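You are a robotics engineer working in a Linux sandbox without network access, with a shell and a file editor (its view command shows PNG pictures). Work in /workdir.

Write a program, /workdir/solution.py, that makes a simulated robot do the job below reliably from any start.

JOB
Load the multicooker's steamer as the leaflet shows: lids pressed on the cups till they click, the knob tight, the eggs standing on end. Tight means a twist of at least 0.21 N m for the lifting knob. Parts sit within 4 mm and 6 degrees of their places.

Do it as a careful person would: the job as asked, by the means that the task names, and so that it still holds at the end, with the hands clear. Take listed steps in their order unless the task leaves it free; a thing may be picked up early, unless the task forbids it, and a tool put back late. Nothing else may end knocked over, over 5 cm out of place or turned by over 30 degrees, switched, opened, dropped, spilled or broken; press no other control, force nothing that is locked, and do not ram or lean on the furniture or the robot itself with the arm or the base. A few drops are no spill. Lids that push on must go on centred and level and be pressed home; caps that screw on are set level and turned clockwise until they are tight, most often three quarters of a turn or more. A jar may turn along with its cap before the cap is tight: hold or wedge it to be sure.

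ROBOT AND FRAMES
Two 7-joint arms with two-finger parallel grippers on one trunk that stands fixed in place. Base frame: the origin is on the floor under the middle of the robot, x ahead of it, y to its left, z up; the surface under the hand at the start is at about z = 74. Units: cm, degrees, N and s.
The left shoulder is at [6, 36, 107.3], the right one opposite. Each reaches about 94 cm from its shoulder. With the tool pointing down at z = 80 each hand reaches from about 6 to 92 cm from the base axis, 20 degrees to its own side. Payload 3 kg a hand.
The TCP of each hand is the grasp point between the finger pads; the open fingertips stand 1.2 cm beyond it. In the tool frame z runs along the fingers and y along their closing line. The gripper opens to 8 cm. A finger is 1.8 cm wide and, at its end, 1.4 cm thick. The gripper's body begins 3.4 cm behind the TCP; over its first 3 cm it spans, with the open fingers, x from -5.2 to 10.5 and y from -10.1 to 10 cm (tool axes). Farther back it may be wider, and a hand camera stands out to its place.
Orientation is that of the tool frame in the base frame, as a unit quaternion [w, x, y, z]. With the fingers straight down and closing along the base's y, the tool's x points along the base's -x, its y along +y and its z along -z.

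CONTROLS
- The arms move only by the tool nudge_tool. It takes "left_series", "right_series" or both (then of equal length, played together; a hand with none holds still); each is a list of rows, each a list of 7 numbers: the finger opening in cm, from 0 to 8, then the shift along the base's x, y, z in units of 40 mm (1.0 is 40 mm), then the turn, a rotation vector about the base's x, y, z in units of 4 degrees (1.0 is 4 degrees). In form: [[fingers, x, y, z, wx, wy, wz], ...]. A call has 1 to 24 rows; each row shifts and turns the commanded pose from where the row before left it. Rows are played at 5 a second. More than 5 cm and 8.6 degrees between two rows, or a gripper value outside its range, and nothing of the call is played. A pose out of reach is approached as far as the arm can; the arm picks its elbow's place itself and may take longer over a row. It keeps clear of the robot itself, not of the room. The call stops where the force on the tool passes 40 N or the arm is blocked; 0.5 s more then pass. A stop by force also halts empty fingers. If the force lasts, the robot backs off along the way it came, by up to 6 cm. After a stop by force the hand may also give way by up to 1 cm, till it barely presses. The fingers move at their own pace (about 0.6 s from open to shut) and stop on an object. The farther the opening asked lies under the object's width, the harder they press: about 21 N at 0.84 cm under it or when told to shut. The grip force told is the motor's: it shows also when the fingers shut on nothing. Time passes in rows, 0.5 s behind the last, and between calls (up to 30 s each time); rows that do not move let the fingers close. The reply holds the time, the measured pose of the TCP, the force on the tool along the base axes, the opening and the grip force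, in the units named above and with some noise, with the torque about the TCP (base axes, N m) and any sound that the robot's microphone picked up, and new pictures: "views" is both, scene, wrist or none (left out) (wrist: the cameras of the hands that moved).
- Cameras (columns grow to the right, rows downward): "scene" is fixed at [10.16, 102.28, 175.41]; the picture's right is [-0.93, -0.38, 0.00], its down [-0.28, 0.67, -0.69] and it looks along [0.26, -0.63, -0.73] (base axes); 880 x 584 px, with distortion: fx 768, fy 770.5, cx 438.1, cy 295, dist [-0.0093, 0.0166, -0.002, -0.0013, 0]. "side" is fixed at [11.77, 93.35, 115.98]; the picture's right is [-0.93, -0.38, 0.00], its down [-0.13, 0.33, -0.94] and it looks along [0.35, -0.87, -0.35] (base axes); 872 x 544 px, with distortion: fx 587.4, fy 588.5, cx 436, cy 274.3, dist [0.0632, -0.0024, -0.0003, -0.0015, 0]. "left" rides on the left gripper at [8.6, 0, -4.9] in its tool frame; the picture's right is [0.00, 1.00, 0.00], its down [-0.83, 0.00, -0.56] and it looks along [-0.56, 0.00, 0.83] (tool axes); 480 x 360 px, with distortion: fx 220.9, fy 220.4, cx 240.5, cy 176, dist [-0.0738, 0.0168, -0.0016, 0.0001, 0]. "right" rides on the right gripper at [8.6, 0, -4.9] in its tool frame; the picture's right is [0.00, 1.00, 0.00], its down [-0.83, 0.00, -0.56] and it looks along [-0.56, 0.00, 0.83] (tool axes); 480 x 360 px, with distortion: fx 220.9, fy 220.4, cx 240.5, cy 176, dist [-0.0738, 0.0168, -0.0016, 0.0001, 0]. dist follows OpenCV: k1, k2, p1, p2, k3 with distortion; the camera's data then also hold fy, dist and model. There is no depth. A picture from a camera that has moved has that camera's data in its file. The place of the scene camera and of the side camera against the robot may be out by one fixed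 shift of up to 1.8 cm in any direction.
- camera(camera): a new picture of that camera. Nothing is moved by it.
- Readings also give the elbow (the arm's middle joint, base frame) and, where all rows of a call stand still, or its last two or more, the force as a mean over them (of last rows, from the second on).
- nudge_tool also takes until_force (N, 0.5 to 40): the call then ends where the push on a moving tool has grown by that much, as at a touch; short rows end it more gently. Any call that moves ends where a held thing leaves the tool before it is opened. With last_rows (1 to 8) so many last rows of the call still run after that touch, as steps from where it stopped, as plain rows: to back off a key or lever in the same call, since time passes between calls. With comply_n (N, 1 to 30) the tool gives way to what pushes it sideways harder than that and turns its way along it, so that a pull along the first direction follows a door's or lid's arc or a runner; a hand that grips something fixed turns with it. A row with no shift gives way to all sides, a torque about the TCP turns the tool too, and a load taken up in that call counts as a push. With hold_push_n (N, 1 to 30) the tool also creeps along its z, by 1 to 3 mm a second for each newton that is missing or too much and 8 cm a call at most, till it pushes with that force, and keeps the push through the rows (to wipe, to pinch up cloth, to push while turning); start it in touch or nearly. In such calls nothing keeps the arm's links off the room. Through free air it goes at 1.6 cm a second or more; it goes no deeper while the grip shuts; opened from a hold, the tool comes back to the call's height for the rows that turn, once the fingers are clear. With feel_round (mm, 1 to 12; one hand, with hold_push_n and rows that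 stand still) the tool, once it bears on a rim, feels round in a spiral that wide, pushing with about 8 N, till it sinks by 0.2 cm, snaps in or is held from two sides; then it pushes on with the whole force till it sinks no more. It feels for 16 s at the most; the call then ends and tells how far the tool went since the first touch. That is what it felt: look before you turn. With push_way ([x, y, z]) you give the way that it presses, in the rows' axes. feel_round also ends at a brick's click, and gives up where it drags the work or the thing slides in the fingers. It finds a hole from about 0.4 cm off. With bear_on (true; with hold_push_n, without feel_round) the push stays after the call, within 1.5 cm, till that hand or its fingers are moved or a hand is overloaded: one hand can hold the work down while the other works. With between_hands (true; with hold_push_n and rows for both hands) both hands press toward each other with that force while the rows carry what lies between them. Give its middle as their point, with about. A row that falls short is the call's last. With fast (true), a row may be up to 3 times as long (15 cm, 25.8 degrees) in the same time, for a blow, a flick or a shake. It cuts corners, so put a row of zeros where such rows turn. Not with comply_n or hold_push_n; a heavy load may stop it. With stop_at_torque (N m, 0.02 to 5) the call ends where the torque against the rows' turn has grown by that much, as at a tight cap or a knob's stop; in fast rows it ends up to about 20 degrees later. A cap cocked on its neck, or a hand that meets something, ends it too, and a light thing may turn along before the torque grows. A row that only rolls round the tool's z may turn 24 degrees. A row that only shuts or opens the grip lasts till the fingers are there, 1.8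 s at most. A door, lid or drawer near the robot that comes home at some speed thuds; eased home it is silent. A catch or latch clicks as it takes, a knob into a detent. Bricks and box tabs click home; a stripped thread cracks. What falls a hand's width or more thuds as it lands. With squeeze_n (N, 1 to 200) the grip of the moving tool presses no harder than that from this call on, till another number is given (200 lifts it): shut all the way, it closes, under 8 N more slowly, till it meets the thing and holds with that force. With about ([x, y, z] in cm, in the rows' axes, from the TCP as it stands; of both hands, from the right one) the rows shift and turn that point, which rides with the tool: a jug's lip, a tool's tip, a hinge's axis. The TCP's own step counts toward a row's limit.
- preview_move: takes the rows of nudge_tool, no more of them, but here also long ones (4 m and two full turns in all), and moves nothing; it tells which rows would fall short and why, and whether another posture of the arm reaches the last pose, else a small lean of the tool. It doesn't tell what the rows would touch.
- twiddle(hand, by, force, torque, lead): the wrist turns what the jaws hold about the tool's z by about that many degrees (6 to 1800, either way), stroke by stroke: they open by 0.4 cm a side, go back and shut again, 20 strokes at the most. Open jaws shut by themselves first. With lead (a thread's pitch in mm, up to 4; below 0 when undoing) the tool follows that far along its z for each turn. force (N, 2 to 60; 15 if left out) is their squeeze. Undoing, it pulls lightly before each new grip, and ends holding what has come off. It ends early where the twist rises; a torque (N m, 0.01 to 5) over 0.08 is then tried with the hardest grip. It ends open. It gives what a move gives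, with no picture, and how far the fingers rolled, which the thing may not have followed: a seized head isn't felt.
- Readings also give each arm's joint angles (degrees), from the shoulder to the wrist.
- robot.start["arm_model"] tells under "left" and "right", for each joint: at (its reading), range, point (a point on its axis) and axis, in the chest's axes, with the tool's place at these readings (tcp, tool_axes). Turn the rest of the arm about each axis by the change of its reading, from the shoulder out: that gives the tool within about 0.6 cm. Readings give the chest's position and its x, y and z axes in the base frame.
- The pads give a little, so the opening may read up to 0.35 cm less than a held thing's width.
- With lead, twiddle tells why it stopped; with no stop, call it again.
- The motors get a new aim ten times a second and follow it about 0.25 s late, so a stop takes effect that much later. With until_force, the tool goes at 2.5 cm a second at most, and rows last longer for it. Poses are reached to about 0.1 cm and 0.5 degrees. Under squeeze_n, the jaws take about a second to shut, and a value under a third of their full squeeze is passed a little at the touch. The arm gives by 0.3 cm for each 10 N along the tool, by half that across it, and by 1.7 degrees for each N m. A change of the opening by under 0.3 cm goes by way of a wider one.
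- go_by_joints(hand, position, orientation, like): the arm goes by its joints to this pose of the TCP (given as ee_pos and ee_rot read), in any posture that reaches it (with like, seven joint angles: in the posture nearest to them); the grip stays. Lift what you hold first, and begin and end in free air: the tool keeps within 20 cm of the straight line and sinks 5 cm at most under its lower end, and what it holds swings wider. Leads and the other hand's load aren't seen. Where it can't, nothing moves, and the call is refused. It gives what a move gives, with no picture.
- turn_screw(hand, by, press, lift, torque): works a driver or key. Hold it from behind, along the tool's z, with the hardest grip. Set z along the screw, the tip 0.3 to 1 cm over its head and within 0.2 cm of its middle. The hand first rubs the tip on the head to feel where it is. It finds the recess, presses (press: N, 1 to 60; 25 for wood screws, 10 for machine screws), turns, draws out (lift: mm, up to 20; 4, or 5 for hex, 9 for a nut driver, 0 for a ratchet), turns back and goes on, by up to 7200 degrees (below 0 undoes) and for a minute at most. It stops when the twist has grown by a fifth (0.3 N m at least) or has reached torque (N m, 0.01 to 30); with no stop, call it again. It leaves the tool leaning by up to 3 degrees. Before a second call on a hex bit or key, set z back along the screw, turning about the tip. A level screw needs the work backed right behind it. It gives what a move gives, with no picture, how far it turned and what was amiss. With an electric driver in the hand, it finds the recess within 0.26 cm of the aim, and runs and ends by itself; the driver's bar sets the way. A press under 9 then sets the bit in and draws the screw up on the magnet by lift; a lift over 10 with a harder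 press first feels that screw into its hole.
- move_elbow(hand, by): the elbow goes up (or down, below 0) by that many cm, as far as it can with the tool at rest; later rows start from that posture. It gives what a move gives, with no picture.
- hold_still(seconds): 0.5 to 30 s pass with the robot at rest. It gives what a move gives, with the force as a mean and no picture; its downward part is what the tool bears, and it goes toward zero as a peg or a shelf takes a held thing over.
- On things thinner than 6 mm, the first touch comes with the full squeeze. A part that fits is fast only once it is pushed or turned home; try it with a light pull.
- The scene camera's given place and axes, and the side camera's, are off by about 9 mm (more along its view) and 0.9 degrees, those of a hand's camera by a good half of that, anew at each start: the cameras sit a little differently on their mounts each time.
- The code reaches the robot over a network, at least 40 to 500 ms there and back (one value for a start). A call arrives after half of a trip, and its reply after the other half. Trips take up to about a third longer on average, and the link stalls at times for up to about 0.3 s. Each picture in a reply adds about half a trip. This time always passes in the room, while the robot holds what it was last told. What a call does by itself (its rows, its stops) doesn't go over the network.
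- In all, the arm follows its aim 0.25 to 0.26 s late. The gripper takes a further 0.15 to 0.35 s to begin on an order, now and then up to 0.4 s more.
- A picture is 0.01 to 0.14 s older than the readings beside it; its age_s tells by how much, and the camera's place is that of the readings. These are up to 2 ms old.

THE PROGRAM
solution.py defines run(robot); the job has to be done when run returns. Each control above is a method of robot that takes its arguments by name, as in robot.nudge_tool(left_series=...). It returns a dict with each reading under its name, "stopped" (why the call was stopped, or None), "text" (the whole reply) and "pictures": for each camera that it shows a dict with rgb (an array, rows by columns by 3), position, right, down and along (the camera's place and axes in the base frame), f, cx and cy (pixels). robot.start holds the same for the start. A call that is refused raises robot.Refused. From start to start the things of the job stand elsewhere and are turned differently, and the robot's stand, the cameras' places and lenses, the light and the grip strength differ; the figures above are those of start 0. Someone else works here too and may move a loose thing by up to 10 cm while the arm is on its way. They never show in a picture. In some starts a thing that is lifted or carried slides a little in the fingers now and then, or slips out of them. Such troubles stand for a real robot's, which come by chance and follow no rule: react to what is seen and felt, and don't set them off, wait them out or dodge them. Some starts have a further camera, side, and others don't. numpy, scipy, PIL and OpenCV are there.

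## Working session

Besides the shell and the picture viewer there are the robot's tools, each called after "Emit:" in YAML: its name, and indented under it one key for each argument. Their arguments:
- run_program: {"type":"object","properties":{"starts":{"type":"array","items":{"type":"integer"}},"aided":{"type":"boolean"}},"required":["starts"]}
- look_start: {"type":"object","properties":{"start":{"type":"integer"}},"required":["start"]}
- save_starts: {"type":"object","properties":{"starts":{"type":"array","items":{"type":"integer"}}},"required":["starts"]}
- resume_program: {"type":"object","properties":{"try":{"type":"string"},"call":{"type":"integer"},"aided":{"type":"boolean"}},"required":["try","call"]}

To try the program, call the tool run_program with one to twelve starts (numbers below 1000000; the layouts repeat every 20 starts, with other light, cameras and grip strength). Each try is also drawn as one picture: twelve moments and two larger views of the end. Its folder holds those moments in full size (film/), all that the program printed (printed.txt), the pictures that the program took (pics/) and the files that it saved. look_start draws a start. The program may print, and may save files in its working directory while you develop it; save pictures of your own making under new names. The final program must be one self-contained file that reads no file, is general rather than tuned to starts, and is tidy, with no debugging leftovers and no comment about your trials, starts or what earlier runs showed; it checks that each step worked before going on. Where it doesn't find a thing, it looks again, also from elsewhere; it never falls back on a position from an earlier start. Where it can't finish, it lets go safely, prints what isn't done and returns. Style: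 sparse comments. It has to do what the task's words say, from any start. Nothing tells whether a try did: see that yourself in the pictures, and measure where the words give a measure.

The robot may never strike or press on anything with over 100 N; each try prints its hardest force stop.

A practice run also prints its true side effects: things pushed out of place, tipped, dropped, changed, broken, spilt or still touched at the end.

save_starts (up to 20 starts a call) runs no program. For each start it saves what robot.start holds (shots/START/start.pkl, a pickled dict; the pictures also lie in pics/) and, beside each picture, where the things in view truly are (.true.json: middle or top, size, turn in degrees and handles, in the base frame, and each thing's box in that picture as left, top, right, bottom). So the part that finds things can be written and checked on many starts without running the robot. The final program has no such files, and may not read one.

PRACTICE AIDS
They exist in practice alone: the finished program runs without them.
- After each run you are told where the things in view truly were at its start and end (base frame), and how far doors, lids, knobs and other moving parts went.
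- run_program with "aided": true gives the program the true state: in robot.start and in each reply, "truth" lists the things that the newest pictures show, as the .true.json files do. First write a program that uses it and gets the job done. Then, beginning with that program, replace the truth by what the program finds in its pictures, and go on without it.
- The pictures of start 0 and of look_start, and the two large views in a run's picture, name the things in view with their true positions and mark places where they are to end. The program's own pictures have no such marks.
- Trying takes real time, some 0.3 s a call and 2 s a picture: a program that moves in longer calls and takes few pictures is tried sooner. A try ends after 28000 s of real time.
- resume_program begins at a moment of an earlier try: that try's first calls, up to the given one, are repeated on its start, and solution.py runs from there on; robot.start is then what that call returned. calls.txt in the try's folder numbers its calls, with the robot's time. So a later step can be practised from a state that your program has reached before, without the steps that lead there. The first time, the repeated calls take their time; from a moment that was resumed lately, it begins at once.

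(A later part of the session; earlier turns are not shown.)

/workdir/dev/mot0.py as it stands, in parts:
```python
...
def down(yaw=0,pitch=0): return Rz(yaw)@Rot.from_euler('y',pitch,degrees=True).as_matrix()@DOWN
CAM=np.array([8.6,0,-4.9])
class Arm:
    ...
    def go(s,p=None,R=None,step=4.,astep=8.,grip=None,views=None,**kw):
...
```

Emit:
run_program:
  starts: [0]
  aided: true

```text
start 0: the program ran to its end; ended at 32 s after 27 calls; force stops 0; side effects: none; picture: runs/003_start0/film.png
truly, at the start (base frame, cm): steamer base middle [49.8, 4.0, 79.7], turned -41.0 degrees; pudding cup middle [29.7, 19.4, 76.1], turned 39.0 degrees; pudding cup middle [35.5, 52.2, 76.1], turned -6.0 degrees; pudding cup middle [32.2, 40.8, 76.1], turned 28.0 degrees; pudding cup middle [37.2, 30.2, 76.1], turned -125.0 degrees; spacer sleeve middle [54.5, 47.0, 77.4], turned 78.0 degrees; egg rack middle [52.5, 33.6, 75.0], turned -91.0 degrees; brown egg middle [45.6, -18.7, 77.5], turned -91.0 degrees; brown egg middle [45.5, -25.5, 77.5], turned -91.0 degrees; brown egg middle [45.4, -32.3, 77.5], turned -91.0 degrees; brown egg middle [52.4, -18.8, 77.5], turned -91.0 degrees; brown egg middle [52.3, -25.6, 77.5], turned -91.0 degrees; brown egg middle [52.2, -32.4, 77.5], turned -91.0 degrees; cup lid middle [26.5, -12.5, 75.1], turned -19.0 degrees; cup lid middle [28.9, -22.5, 75.1], turned -120.0 degrees; cup lid middle [29.5, 4.5, 75.1], turned 147.0 degrees
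truly, at the end (base frame, cm): steamer base middle [49.8, 4.0, 79.7], turned -41.0 degrees; pudding cup middle [29.7, 19.4, 76.1], turned 39.0 degrees; pudding cup middle [35.5, 52.2, 76.1], turned -6.0 degrees; pudding cup middle [32.2, 40.8, 76.1], turned 28.0 degrees; pudding cup middle [37.2, 30.2, 76.1], turned -125.0 degrees; spacer sleeve middle [54.5, 47.0, 77.4], turned 78.0 degrees; egg rack middle [52.5, 33.6, 75.0], turned -91.0 degrees; brown egg middle [45.6, -18.7, 77.5], turned -91.0 degrees; brown egg middle [45.5, -25.5, 77.5], turned -91.0 degrees; brown egg middle [45.4, -32.3, 77.5], turned -91.0 degrees; brown egg middle [52.4, -18.8, 77.5], turned -91.0 degrees; brown egg middle [52.3, -25.6, 77.5], turned -91.0 degrees; brown egg middle [52.2, -32.4, 77.5], turned -91.0 degrees; cup lid middle [26.5, -12.5, 75.1], turned -19.0 degrees; cup lid middle [28.9, -22.5, 75.1], turned -120.0 degrees; cup lid middle [29.5, 4.5, 75.1], turned 147.0 degrees
-150.0]
chest position: [0.01, 0.0, 107.31]
chest axes: [[1.0, 0.0, -0.0001], [0.0, 1.0, 0.0], [0.0001, 0.0, 1.0]]
right err [-0.14 -0.05  0.04] [0.23 0.11 0.11] 22.4
right err [-1.63 12.04 -5.27] [ 0.11  0.   -0.11] 24.4
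[{'name': 'steamer base', 'centre': [49.8, 4.0, 79.7], 'size': [18.4, 18.4, 11.4], 'yaw': -41.0, 'tilt': 0, 'foot_top_z': [74.0, 85.4]}, {'name': 'pudding cup', 'centre': [29.7, 19.4, 76.1], 'size': [5.3, 5.3, 4.2], 'yaw': 39.0, 'tilt': 0, 'foot_top_z': [74.0, 78.2]}, {'name': 'pudding cup', 'centre': [35.5, 52.2, 76.1], 'size': [5.3, 5.3, 4.2], 'yaw': -6.0, 'tilt': 0, 'foot_top_z': [74.0, 78.2]}, {'name': 'pudding cup', 'centre': [32.2, 40.8, 76.1], 'size': [5.3, 5.3, 4.2], 'yaw': 28.0, 'tilt': 0, 'foot_top_z': [74.0, 78.2]}, {'name': 'pudding cup', 'centre': [37.2, 30.2, 76.1], 'size': [5.3, 5.3, 4.2], 'yaw': -125.0, 'tilt': 0, 'foot_top_z': [74.0, 78.2]}, {'name': 'spacer sleeve', 'centre': [54.5, 47.0, 77.4], 'size': [2.5, 2.5, 6.8], 'yaw': 78.0, 'tilt': 0, 'foot_top_z': [74.0, 80.8]}, {'name': 'egg rack', 'centre': [52.5, 33.6, 75.0], 'size': [18.0, 18.0, 2.0], 'yaw': -91.0, 'tilt': 0, 'foot_top_z': [74.0, 76.0]}, {'name': 'brown egg', 'centre': [45.6, -18.7, 77.5], 'size': [4.4, 4.4, 5.7], 'yaw': -91.0, 'tilt': 0, 'foot_top_z': [74.7, 80.4]}, {'name': 'brown egg', 'centre': [45.5, -25.5, 77.5], 'size': [4.4, 4.4, 5.7], 'yaw': -91.0, 'tilt': 0, 'foot_top_z': [74.7, 80.4]}, {'name': 'brown egg', 'centre': [45.4, -32.3, 77.5], 'size': [4.4, 4.4, 5.7], 'yaw': -91.0, 'tilt': 0, 'foot_top_z': [74.7, 80.4]}, {'name': 'brown egg', 'centre': [52.4, -18.8, 77.5], 'size': [4.4, 4.4, 5.7], 'yaw': -91.0, 'tilt': 0, 'foot_top_z': [74.7, 80.4]}, {'name': 'brown egg', 'centre': [52.3, -25.6, 77.5], 'size': [4.4, 4.4, 5.7], 'yaw': -91.0, 'tilt': 0, 'foot_top_z': [74.7, 80.4]}, {'name': 'brown egg', 'centre': [52.2, -32.4, 77.5], 'size': [4.4, 4.4, 5.7], 'yaw': -91.0, 'tilt': 0, 'foot_top_z': [74.7, 80.4]}, {'name': 'cup lid', 'centre': [26.5, -12.5, 75.1], 'size': [5.5, 5.5, 2.3],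 'yaw': -19.0, 'tilt': 0, 'foot_top_z': [74.0, 76.3]}, {'name': 'cup lid', 'centre': [28.9, -22.5, 75.1], 'size': [5.5, 5.5, 2.3], 'yaw': -120.0, 'tilt': 0, 'foot_top_z': [74.0, 76.3]}, {'name': 'cup lid', 'centre': [29.5, 4.5, 75.1], 'size': [5.5, 5.5, 2.3], 'yaw': 147.0, 'tilt': 0, 'foot_top_z': [74.0, 76.3]}]
right err [ 0.06 -0.08  0.23] [ 0.11  0.06 -0.03] 27.0
right err [-0.1   0.12 -0.11] [-0.34  0.11  0.34] 29.1
left err [ 0.18 -0.15 -0.04] [ 0.34 -0.02  0.03] 31.5
```

```bash
cd /workdir; ls runs/003_start0 runs/003_start0/pics; cut -c1-300 runs/003_start0/printed.txt; cat runs/003_start0/calls.txt | cut -c1-200 | head -8
cat > dev/mont.py <<'E'
import cv2,sys,numpy as np
def mont(files,out,cols=3,scale=1.,crop=None):
    ims=[]
    for f in files:
        i=cv2.imread(f)
        if crop: i=i[crop[1]:crop[3],crop[0]:crop[2]]
        i=cv2.resize(i,None,fx=scale,fy=scale,interpolation=cv2.INTER_CUBIC)
        cv2.putText(i,f.split('/')[-1][:-4],(3,14),0,.5,(0,255,255),1); ims.append(i)
    h=max(i.shape[0] for i in ims); w=max(i.shape[1] for i in ims)
    rows=(len(ims)+cols-1)//cols
    M=np.zeros((rows*h,cols*w,3),np.uint8)
    for k,i in enumerate(ims): M[k//cols*h:k//cols*h+i.shape[0],k%cols*w:k%cols*w+i.shape[1]]=i
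    cv2.imwrite(out,M)
if __name__=='__main__':
    mont(sys.argv[4:],sys.argv[1],int(sys.argv[2]),float(sys.argv[3]))
E
F=($(ls runs/003_start0/pics/*.png | grep -v 000_)); python3 dev/mont.py view/a.png 2 1.8 ${F[@]:0:4};  python3 dev/mont.py view/b.png 2 1.8 ${F[@]:4:4}; python3 dev/mont.py view/c.png 2 1.8 ${F[@]:8:4}
```

```text
runs/003_start0:
calls.txt
film
film.png
pics
printed.txt
solution.py

runs/003_start0/pics:
000_left.json
000_left.png
000_right.json
000_right.png
000_scene.json
000_scene.png
000_side.json
000_side.png
002_left.json
002_left.png
004_left.json
004_left.png
007_left.json
007_left.png
009_left.json
009_left.png
012_left.json
012_left.png
014_left.json
014_left.png
016_left.json
016_left.png
019_left.json
019_left.png
023_right.json
023_right.png
025_right.json
025_right.png
027_right.json
027_right.png
031_left.json
031_left.png
032_side.json
032_side.png
[{'name': 'steamer base', 'centre': [49.8, 4.0, 79.7], 'size': [18.4, 18.4, 11.4], 'yaw': -41.0, 'tilt': 0, 'foot_top_z': [74.0, 85.4]}, {'name': 'pudding cup', 'centre': [29.7, 19.4, 76.1], 'size': [5.3, 5.3, 4.2], 'yaw': 39.0, 'tilt': 0, 'foot_top_z': [74.0, 78.2]}, {'name': 'pudding cup', 'centre
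['Refused', 'start']
left err [-0.08  0.07  0.03] [-0.08  0.06  0.14] 1.7
taken
dict_keys(['stopped', 'text', 'taken', 'truth', 'pictures'])
[{'name': 'steamer base', 'centre': [49.8, 4.0, 79.7], 'size': [18.4, 18.4, 11.4], 'yaw': -41.0, 'tilt': 0, 'foot_top_z': [74.0, 85.4]}, {'name': 'pudding cup', 'centre': [29.7, 19.4, 76.1], 'size': [5.3, 5.3, 4.2], 'yaw': 39.0, 'tilt': 0, 'foot_top_z': [74.0, 78.2]}, {'name': 'pudding cup', 'centre
left err [ 0.12  0.09 -0.05] [ 0.    0.   -0.23] 3.8
left err [-0.09 -0.02 -0.02] [ 0.   -0.23  0.34] 5.1
left err [ 0.13 -0.11  0.05] [0. 0. 0.] 7.8
left err [ 0.01  0.06 -0.01] [ 0.08 -0.08 -0.14] 10.7
left err [-0.03  0.05 -0.  ] [-0.34  0.34 -0.23] 12.8
left err [-0.05 -0.07  0.06] [0.46 0.   0.  ] 14.7
left err [-0.11  0.03 -0.04] [-0.46  0.23  0.23] 17.0
left err [0.   0.03 0.02] [-0.11 -0.34 -0.23] 19.1
clock: 19.1
left_ee_pos: [45.0, 30.03, 100.02]
left_ee_rot: [-0.003, -0.002, 1.0, 0.001]
left_force: [0.2, -0.6, -0.4]
left_moment: [0.03, -0.02, 0.0]
left_finger_gap: 8.02
left_grasp_force: 0.1
left_joint angles: [7.4, -21.0, 1.3, 152.1, 0.6, 49.2, 8.5]
left_elbow: [2.2, 36.25, 139.83]
right_ee_pos: [50.76, -36.57, 110.27]
right_ee_rot: [-0.001, -0.001, 1.0, -0.002]
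right_force: [-0.1, -0.1, 0.2]
right_moment: [0.0, -0.03, 0.01]
right_finger_gap: 7.98
right_grasp_force: 0.0
right_joint angles: [-1.7, -18.6, 1.0, 133.9, 0.2, 64.8, -0.9]
right_elbow: [3.58, -35.88, 139.92]
left joints allow a turn about the tool's z of: [260.0, -150.0]
chest position: [0.01, 0.0, 107.31]
chest axes: [[1.0, 0.0, -0.0001], [0.0, 1.0, 0.0], [0.0001, 0.0, 1.0]]
right err [-0.14 -0.05  0.04] [0.23 0.11 0.11] 22.4
right err [-1.63 12.04 -5.27] [ 0.11  0.   -0.11] 24.4
[{'name': 'steamer base', 'centre': [49.8, 4.0, 79.7], 'size': [18.4, 18.4, 11.4], 'yaw': -41.0, 'tilt': 0, 'foot_top_z': [74.0, 85.4]}, {'name': 'pudding cup', 'centre': [29.7, 19.4, 76.1], 'size': [5.3, 5.3, 4.2], 'yaw': 39.0, 'tilt': 0, 'foot_top_z': [74.0, 78.2]}, {'name': 'pudding cup', 'centre
right err [ 0.06 -0.08  0.23] [ 0.11  0.06 -0.03] 27.0
right err [-0.1   0.12 -0.11] [-0.34  0.11  0.34] 29.1
left err [ 0.18 -0.15 -0.04] [ 0.34 -0.02  0.03] 31.5
1 1.7 s nudge_tool
2 1.9 s camera
3 3.8 s nudge_tool
4 4.0 s camera
5 5.1 s nudge_tool
6 5.3 s camera
7 7.8 s nudge_tool
8 8.0 s camera
```

View /workdir/view/a.png

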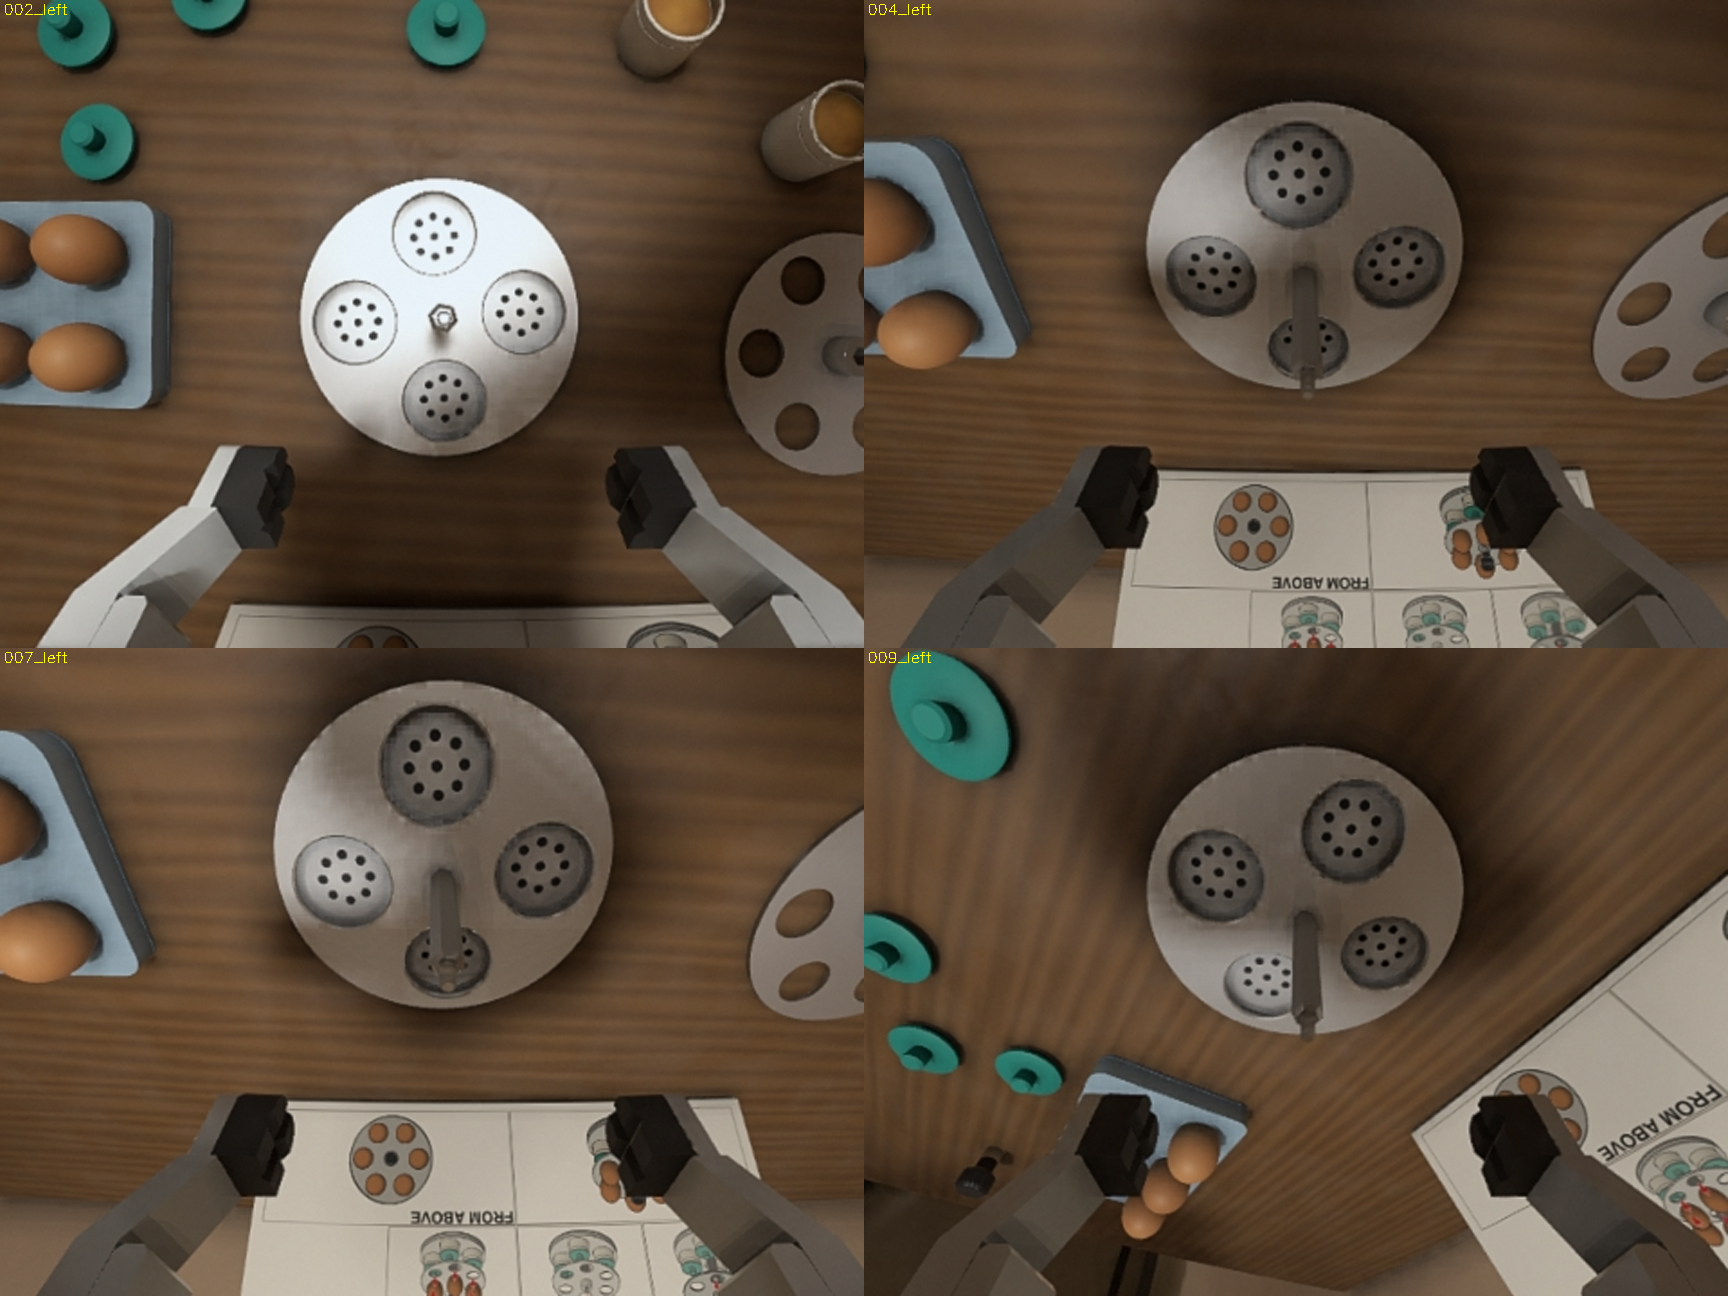

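View /workdir/view/b.png

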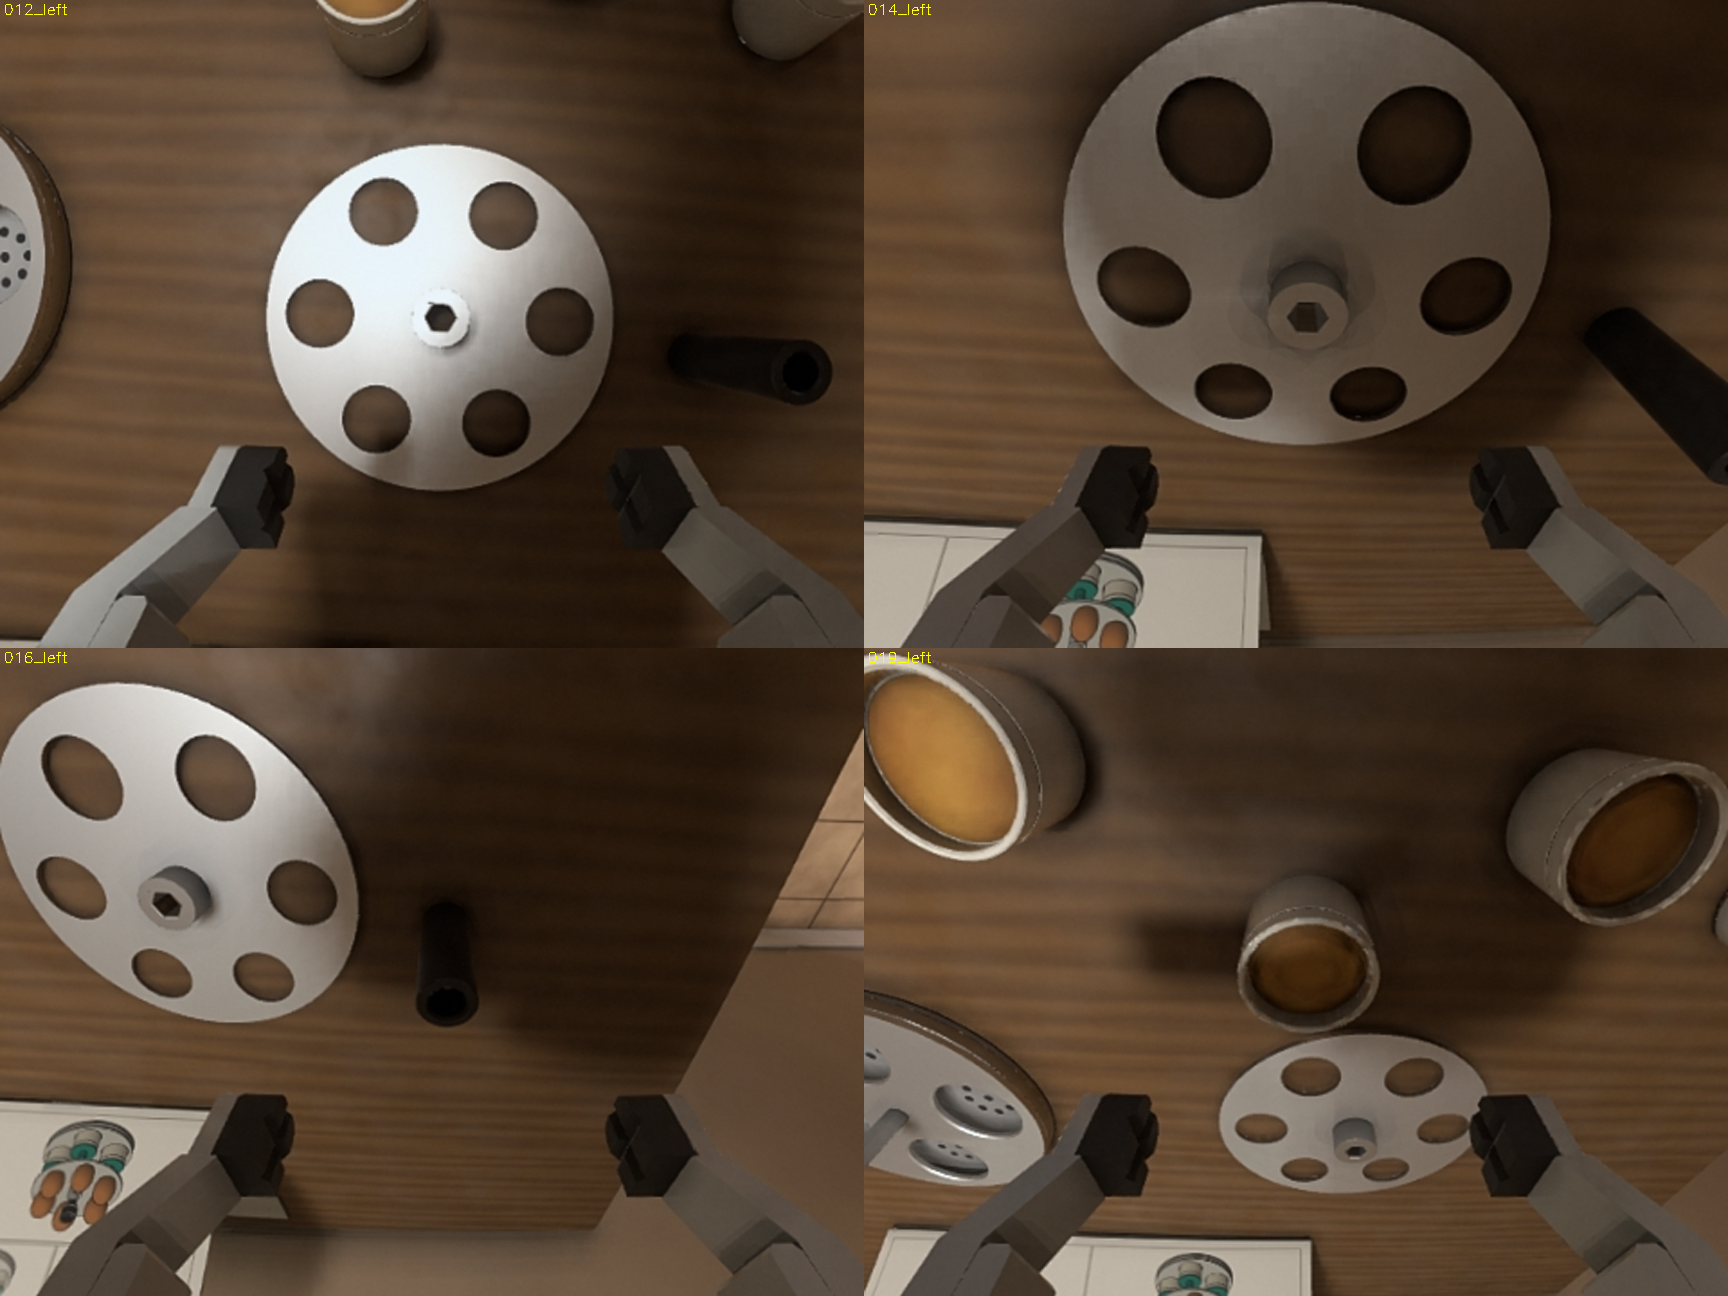

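View /workdir/view/c.png

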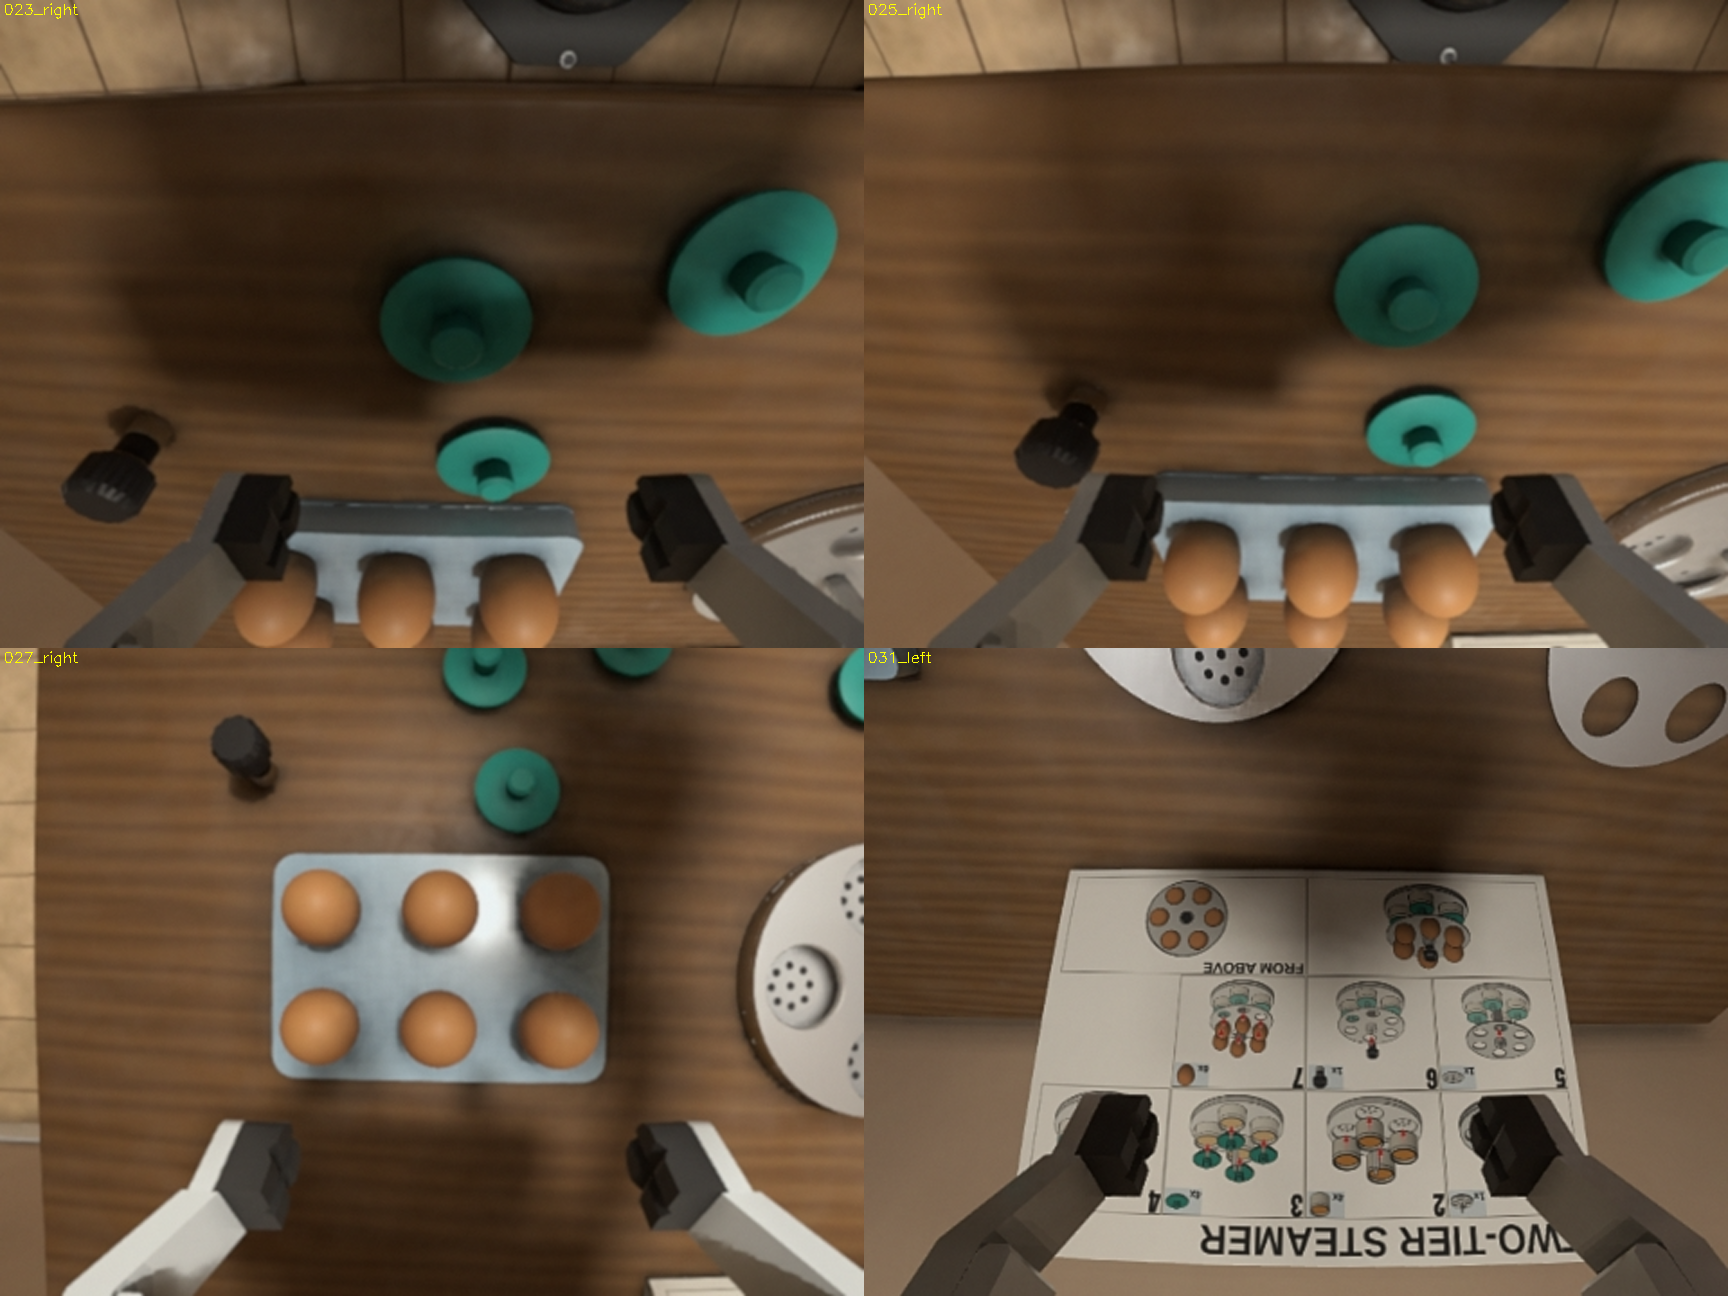

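```bash
cd /workdir; cat > dev/t1.py <<'E'
import cv2, json, numpy as np, glob, pickle
from scipy.spatial.transform import Rotation as Rot
from scipy.optimize import least_squares
from scipy import ndimage as ni
for s in range(0,20,3):
    st=pickle.load(open(f'shots/{s}/start.pkl','rb'))
    for h in('left','right'):
        p=st['pictures'][h]; q=st[h+'_ee_rot']; R=Rot.from_quat(q[1:]+q[:1]).as_matrix()
        print(s,h,np.round(R.T@(p['position']-st[h+'_ee_pos']),2),np.round(R.T@p['along'],3),p['f'],p['fy'],p['cx'],p['cy'],p['dist'])
def load(f):
    j=json.load(open(f[:-4]+'.json')); j['rgb']=cv2.imread(f)[...,::-1].copy(); return j
def cam(j,d=np.zeros(6)):
    R=np.array([j['right'],j['down'],j['along']]).T; R=Rot.from_matrix(R).as_matrix()
    return np.array(j['position'])+R@d[:3], R@Rot.from_rotvec(d[3:]).as_matrix()
def proj(j,P,d=np.zeros(6)):
    c,R=cam(j,d); K=np.array([[j['f'],0,j['cx']],[0,j['fy'],j['cy']],[0,0,1]])
    return cv2.projectPoints((P-c)@R,np.zeros(3),np.zeros(3),K,np.array(j['dist'],float))[0][:,0]
def back(j,uv,z,d=np.zeros(6)):
    c,R=cam(j,d); K=np.array([[j['f'],0,j['cx']],[0,j['fy'],j['cy']],[0,0,1]])
    n=cv2.undistortPoints(np.array(uv,float)[:,None],K,np.array(j['dist'],float))[:,0]
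    r=np.c_[n,np.ones(len(n))]@R.T
    return c+r*((z-c[2])/r[:,2])[:,None]
def dots(j):
    g=np.log(j['rgb'].astype(np.float32).mean(2)+8)
    D=cv2.GaussianBlur(g,(0,0),3.2)-cv2.GaussianBlur(g,(0,0),1.6)
    y,x=np.nonzero((D==ni.maximum_filter(D,5))&(D>.12))
    k=(x>1)&(y>1)&(x<478)&(y<358); x,y=x[k],y[k]
    dx=(D[y,x+1]-D[y,x-1])/2/(2*D[y,x]-D[y,x+1]-D[y,x-1]); dy=(D[y+1,x]-D[y-1,x])/2/(2*D[y,x]-D[y+1,x]-D[y-1,x])
    return np.c_[x+dx,y+dy]
if __name__=='__main__':
    j=load('runs/003_start0/pics/002_left.png')
    P=back(j,dots(j),75.2)[:,:2]; P=P[np.linalg.norm(P-[49.8,4],axis=1)<8]
    P=(P-[49.8,4])@Rot.from_euler('z',-41,degrees=True).as_matrix()[:2,:2]
    for sx,sy in((1,1),(-1,1),(-1,-1),(1,-1)):
        Q=P[np.linalg.norm(P-[4*sx,4*sy],axis=1)<2.4]; c=Q.mean(0); print(len(Q),c)
        print(sorted([(round(np.degrees(np.arctan2(*(q-c)[::-1]))),round(np.linalg.norm(q-c),2)) for q in Q]))
E
python3 dev/t1.py
```

```text
0 left [ 8.62  0.   -4.86] [-0.563  0.     0.826] 220.9 220.4 240.5 176.0 [-0.0738  0.0168 -0.0016  0.0001  0.    ]
0 right [ 8.53 -0.05 -4.81] [-0.564 -0.001  0.826] 220.9 220.4 240.5 176.0 [-0.0738  0.0168 -0.0016  0.0001  0.    ]
3 left [ 8.59 -0.04 -4.84] [-0.564  0.001  0.826] 220.9 220.4 240.5 176.0 [-0.0738  0.0168 -0.0016  0.0001  0.    ]
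3 right [ 8.47  0.14 -4.82] [-0.564  0.001  0.826] 220.9 220.4 240.5 176.0 [-0.0738  0.0168 -0.0016  0.0001  0.    ]
6 left [ 8.62 -0.01 -4.87] [-0.562 -0.     0.827] 220.9 220.4 240.5 176.0 [-0.0738  0.0168 -0.0016  0.0001  0.    ]
6 right [ 8.65 -0.1  -4.85] [-0.562 -0.     0.827] 220.9 220.4 240.5 176.0 [-0.0738  0.0168 -0.0016  0.0001  0.    ]
9 left [ 8.63 -0.04 -4.86] [-0.563  0.001  0.826] 220.9 220.4 240.5 176.0 [-0.0738  0.0168 -0.0016  0.0001  0.    ]
9 right [ 8.5  -0.11 -4.85] [-0.563  0.001  0.826] 220.9 220.4 240.5 176.0 [-0.0738  0.0168 -0.0016  0.0001  0.    ]
12 left [ 8.58  0.02 -4.89] [-0.563 -0.     0.826] 220.9 220.4 240.5 176.0 [-0.0738  0.0168 -0.0016  0.0001  0.    ]
12 right [ 8.67  0.05 -4.86] [-0.563  0.     0.826] 220.9 220.4 240.5 176.0 [-0.0738  0.0168 -0.0016  0.0001  0.    ]
15 left [ 8.37 -0.05 -4.48] [-0.562  0.     0.827] 220.9 220.4 240.5 176.0 [-0.0738  0.0168 -0.0016  0.0001  0.    ]
15 right [ 8.48 -0.08 -4.81] [-0.563  0.001  0.827] 220.9 220.4 240.5 176.0 [-0.0738  0.0168 -0.0016  0.0001  0.    ]
18 left [ 8.6  -0.02 -4.88] [-0.563  0.     0.826] 220.9 220.4 240.5 176.0 [-0.0738  0.0168 -0.0016  0.0001  0.    ]
18 right [ 8.64 -0.08 -4.84] [-0.563  0.     0.826] 220.9 220.4 240.5 176.0 [-0.0738  0.0168 -0.0016  0.0001  0.    ]
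9 [3.64189194 4.13449105]
[(-136, np.float64(1.38)), (-91, np.float64(1.37)), (-47, np.float64(0.0)), (-45, np.float64(1.37)), (-1, np.float64(1.37)), (44, np.float64(1.37)), (89, np.float64(1.38)), (134, np.float64(1.37)), (180, np.float64(1.37))]
9 [-4.09563566  4.20758673]
[(-135, np.float64(1.37)), (-91, np.float64(1.37)), (-46, np.float64(1.38)), (-1, np.float64(1.37)), (44, np.float64(1.38)), (89, np.float64(1.38)), (135, np.float64(1.37)), (142, np.float64(0.01)), (179, np.float64(1.37))]
9 [-4.17189644 -3.52378963]
[(-136, np.float64(1.36)), (-90, np.float64(1.36)), (-46, np.float64(1.38)), (-1, np.float64(1.37)), (44, np.float64(1.36)), (90, np.float64(1.37)), (125, np.float64(0.01)), (134, np.float64(1.36)), (179, np.float64(1.37))]
11 [ 3.94597178 -3.91700279]
[(-155, np.float64(1.52)), (-111, np.float64(1.14)), (-64, np.float64(2.45)), (-50, np.float64(0.89)), (-13, np.float64(2.47)), (16, np.float64(1.03)), (65, np.float64(1.4)), (102, np.float64(1.73)), (136, np.float64(1.86)), (141, np.float64(0.49)), (169, np.float64(1.79))]
```

```bash
cd /workdir; cat dev/mot0.py > solution.py; cat >> solution.py <<'E'
def run(robot):
    L=Arm(robot,'left'); R=Arm(robot,'right'); log=[]
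    def shot(A,tag):
        o=A.rows([[A.grip,0,0,0,0,0,0]],views='wrist'); log.append((tag,A.side,o))
        p=o['pictures'][A.side]
        print(tag,A.p,np.round(A.R.T@(p['position']-A.p),3),np.round(A.R.T@p['along'],4),o[A.side+'_joint angles'])
    def view(A,target,dist,yaw,pitch,tag):
        Rr=down(yaw,pitch); al=Rr@np.array([-.563,0,.826])
        A.go(np.array(target)-al*dist-Rr@CAM,Rr); shot(A,tag)
    L.go([50,15,100],down(0))
    for k in range(2):
        o=robot.hold_still(seconds=1); print('hold',o['left_ee_pos'],o['left_ee_rot'])
    for k in range(2):
        o=L.rows([[8,0,0,0,0,0,0]]); print('zero',o['left_ee_pos'],o['left_ee_rot'],o['clock'])
    for d in (.05,.05,.05,.05,-.05,-.05,-.05,-.05,.2,-.2):
        o=L.rows([[8,d/4,0,0,0,0,0]]); print('step',d,o['left_ee_pos'],o['left_ee_rot'],o['left_force'])
    for k in range(4):
        L.go([50,15,100],down(0))
    B=[49.8,4,77]
    for yaw,pitch,dist in((0,34,22),(0,0,22),(-60,0,22),(-60,25,19),(-120,10,22),(-30,10,28),(50,20,20),(90,0,22),(0,-20,24)):
        view(L,B,dist,yaw,pitch,'base')
    view(L,[49.8,4,84],13.5,0,34,'post')
    L.go([45,20,100],down(0))
    view(L,[49.8,4,80],16,-90,-30,'baseside')
    L.go([45,25,100],down(-30))
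    view(L,[52.5,33.6,75],16,0,30,'rack')
    view(L,[52.5,33.6,75],18,-60,0,'rack')
    view(L,[54.5,47,80.8],13,0,30,'sleeve')
    view(L,[54.5,47,78],17,30,-5,'sleeve')
    L.go([45,35,100],down(0))
    view(L,[37.2,30.2,78],13,0,30,'cup')
    L.go([40,40,105],down(0))
    for yaw,pitch,dist in((0,34,22),(0,0,22),(60,0,22),(60,25,19),(120,10,22),(-40,10,22)):
        view(R,B,dist,yaw,pitch,'base')
    R.go([45,-15,100],down(0))
    view(R,[38.3,-20.5,75],14,0,30,'lid')
    view(R,[49,-25.5,77],18,0,34,'eggs')
    view(R,[49,-25.5,77],20,0,0,'eggs')
    view(R,[36,-36.5,77],15,0,30,'knob')
    R.go([40,-30,95],down(0))
    view(R,[36,-36.5,77],15,-90,-10,'knob')
    pickle.dump(log,open('log.pkl','wb'))
    print(robot.preview_move(right_series=[[8,10,0,0,0,0,0],[8,5,0,0,0,0,0]]))
E
```

```text
(no output)
```

Emit:
run_program:
  starts: [0]

```text
start 0: the program ran to its end; ended at 126 s after 80 calls; force stops 0; side effects: none; picture: runs/004_start0/film.png
truly, at the start (base frame, cm): steamer base middle [49.8, 4.0, 79.7], turned -41.0 degrees; pudding cup middle [29.7, 19.4, 76.1], turned 39.0 degrees; pudding cup middle [35.5, 52.2, 76.1], turned -6.0 degrees; pudding cup middle [32.2, 40.8, 76.1], turned 28.0 degrees; pudding cup middle [37.2, 30.2, 76.1], turned -125.0 degrees; spacer sleeve middle [54.5, 47.0, 77.4], turned 78.0 degrees; egg rack middle [52.5, 33.6, 75.0], turned -91.0 degrees; brown egg middle [45.6, -18.7, 77.5], turned -91.0 degrees; brown egg middle [45.5, -25.5, 77.5], turned -91.0 degrees; brown egg middle [45.4, -32.3, 77.5], turned -91.0 degrees; brown egg middle [52.4, -18.8, 77.5], turned -91.0 degrees; brown egg middle [52.3, -25.6, 77.5], turned -91.0 degrees; brown egg middle [52.2, -32.4, 77.5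], turned -91.0 degrees; cup lid middle [26.5, -12.5, 75.1], turned -19.0 degrees; cup lid middle [28.9, -22.5, 75.1], turned -120.0 degrees; cup lid middle [29.5, 4.5, 75.1], turned 147.0 degrees
truly, at the end (base frame, cm): steamer base middle [49.8, 4.0, 79.7], turned -41.0 degrees; pudding cup middle [29.7, 19.4, 76.1], turned 39.0 degrees; pudding cup middle [35.5, 52.2, 76.1], turned -6.0 degrees; pudding cup middle [32.2, 40.8, 76.1], turned 28.0 degrees; pudding cup middle [37.2, 30.2, 76.1], turned -125.0 degrees; spacer sleeve middle [54.5, 47.0, 77.4], turned 78.0 degrees; egg rack middle [52.5, 33.6, 75.0], turned -91.0 degrees; brown egg middle [45.6, -18.7, 77.5], turned -91.0 degrees; brown egg middle [45.7, -25.5, 77.6], turned -89.0 degrees; brown egg middle [45.4, -32.3, 77.5], turned -91.0 degrees; brown egg middle [52.4, -18.8, 77.5], turned -91.0 degrees; brown egg middle [52.3, -25.6, 77.5], turned -91.0 degrees; brown egg middle [52.2, -32.4, 77.5], turned -91.0 degrees; cup lid middle [26.5, -12.5, 75.1], turned -19.0 degrees; cup lid middle [28.9, -22.5, 75.1], turned -120.0 degrees; cup lid middle [29.5, 4.5, 75.1], turned 147.0 degrees
-0.1  -0.01 -0.11] [ 0.11 -0.34  0.11] 83.6
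right err [ 0.04 -0.06 -0.  ] [ 0.22  0.17 -0.07] 86.7
base [54.1   3.93 90.08] [ 8.515 -0.06  -4.911] [-5.639e-01 -3.000e-04  8.259e-01] [20.6, 43.3, 18.0, 81.0, 7.3, 84.9, 34.5]
right err [ 0.01 -0.04  0.09] [-0.23  0.    0.11] 89.9
base [46.03  3.96 90.33] [ 8.53  -0.047 -4.843] [-5.630e-01  3.000e-04  8.265e-01] [29.7, 17.1, 15.3, 123.7, -6.6, 40.0, 49.6]
right err [-0.09  0.13 -0.1 ] [-0.04 -0.16 -0.26] 93.4
base [47.86  0.82 90.18] [ 8.602 -0.113 -4.854] [-5.634e-01 -7.000e-04  8.262e-01] [18.6, 16.8, 22.8, 125.3, -9.9, 39.6, -11.9]
right err [0.02 0.04 0.02] [ 0.09 -0.03 -0.12] 96.0
base [51.17  6.36 87.68] [ 8.595 -0.086 -4.837] [-0.5627 -0.0022  0.8268] [30.7, 41.3, 18.4, 86.5, -17.7, 79.5, -5.6]
right err [-0.03  0.   -0.05] [-0.    0.33 -0.15] 99.4
base [50.47  2.77 90.67] [ 8.693 -0.049 -4.85 ] [-5.607e-01 -5.000e-04  8.280e-01] [16.4, 23.2, 28.2, 115.5, -27.6, 49.3, -57.9]
right err [-0.01 -0.02  0.01] [ 0.1  -0.06  0.28] 105.2
base [48.69  4.89 90.73] [ 8.474e+00  4.000e-03 -4.835e+00] [-5.623e-01  7.000e-04  8.270e-01] [30.4, 20.8, 11.8, 116.8, 8.2, 44.7, 75.6]
right err [ 0.06 -0.02  0.04] [ 0.   -0.23 -0.23] 108.2
right err [-0.12  0.04 -0.11] [-0.06  0.09 -0.22] 110.1
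lid [ 42.14 -20.45  80.32] [ 8.473 -0.066 -4.876] [-0.5626  0.0013  0.8267] [16.6, 19.4, 3.1, 136.8, 10.8, 52.5, 10.8]
right err [0.08 0.06 0.04] [ 0.13 -0.19  0.44] 112.9
eggs [ 53.37 -25.41  86.17] [ 8.497 -0.023 -4.891] [-5.634e-01 -8.000e-04  8.262e-01] [11.3, 26.3, -1.0, 113.1, 6.5, 74.5, 7.1]
right err [ 0.05 -0.11  0.  ] [-0.11  0.   -0.46] 115.7
eggs [ 46.37 -25.61  88.65] [ 8.52  -0.042 -4.826] [-5.643e-01 -8.000e-04  8.257e-01] [14.7, -1.7, -0.3, 153.1, 0.3, 28.7, 13.7]
right err [-0.01  0.02  0.03] [-0.02  0.2   0.36] 118.4
knob [ 39.9  -36.44  83.45] [ 8.506 -0.072 -4.915] [-5.626e-01  3.000e-04  8.267e-01] [7.0, 8.9, -7.5, 146.5, 1.2, 54.4, -1.2]
right err [ 0.    0.08 -0.06] [ 0.23  0.11 -0.11] 121.0
right err [-0.1   0.01 -0.1 ] [-0.18  0.1   0.24] 124.1
knob [ 35.93 -35.33  84.31] [ 8.541  0.09  -4.863] [-0.5627  0.001   0.8267] [-25.3, -10.6, 29.9, 173.2, -15.2, 17.3, 108.7]
{'stopped': None, 'text': 'right hand would fall short: row 2 (row 2: the arm is stretched; short by 9.4 cm and 0.0 degrees; no clear posture reaches the last pose from here)', 'right hand would fall short': 'row 2 (row 2: the arm is stretched; short by 9.4 cm and 0.0 degrees; no clear posture reaches the last pose from here)', 'pictures': {}}
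```

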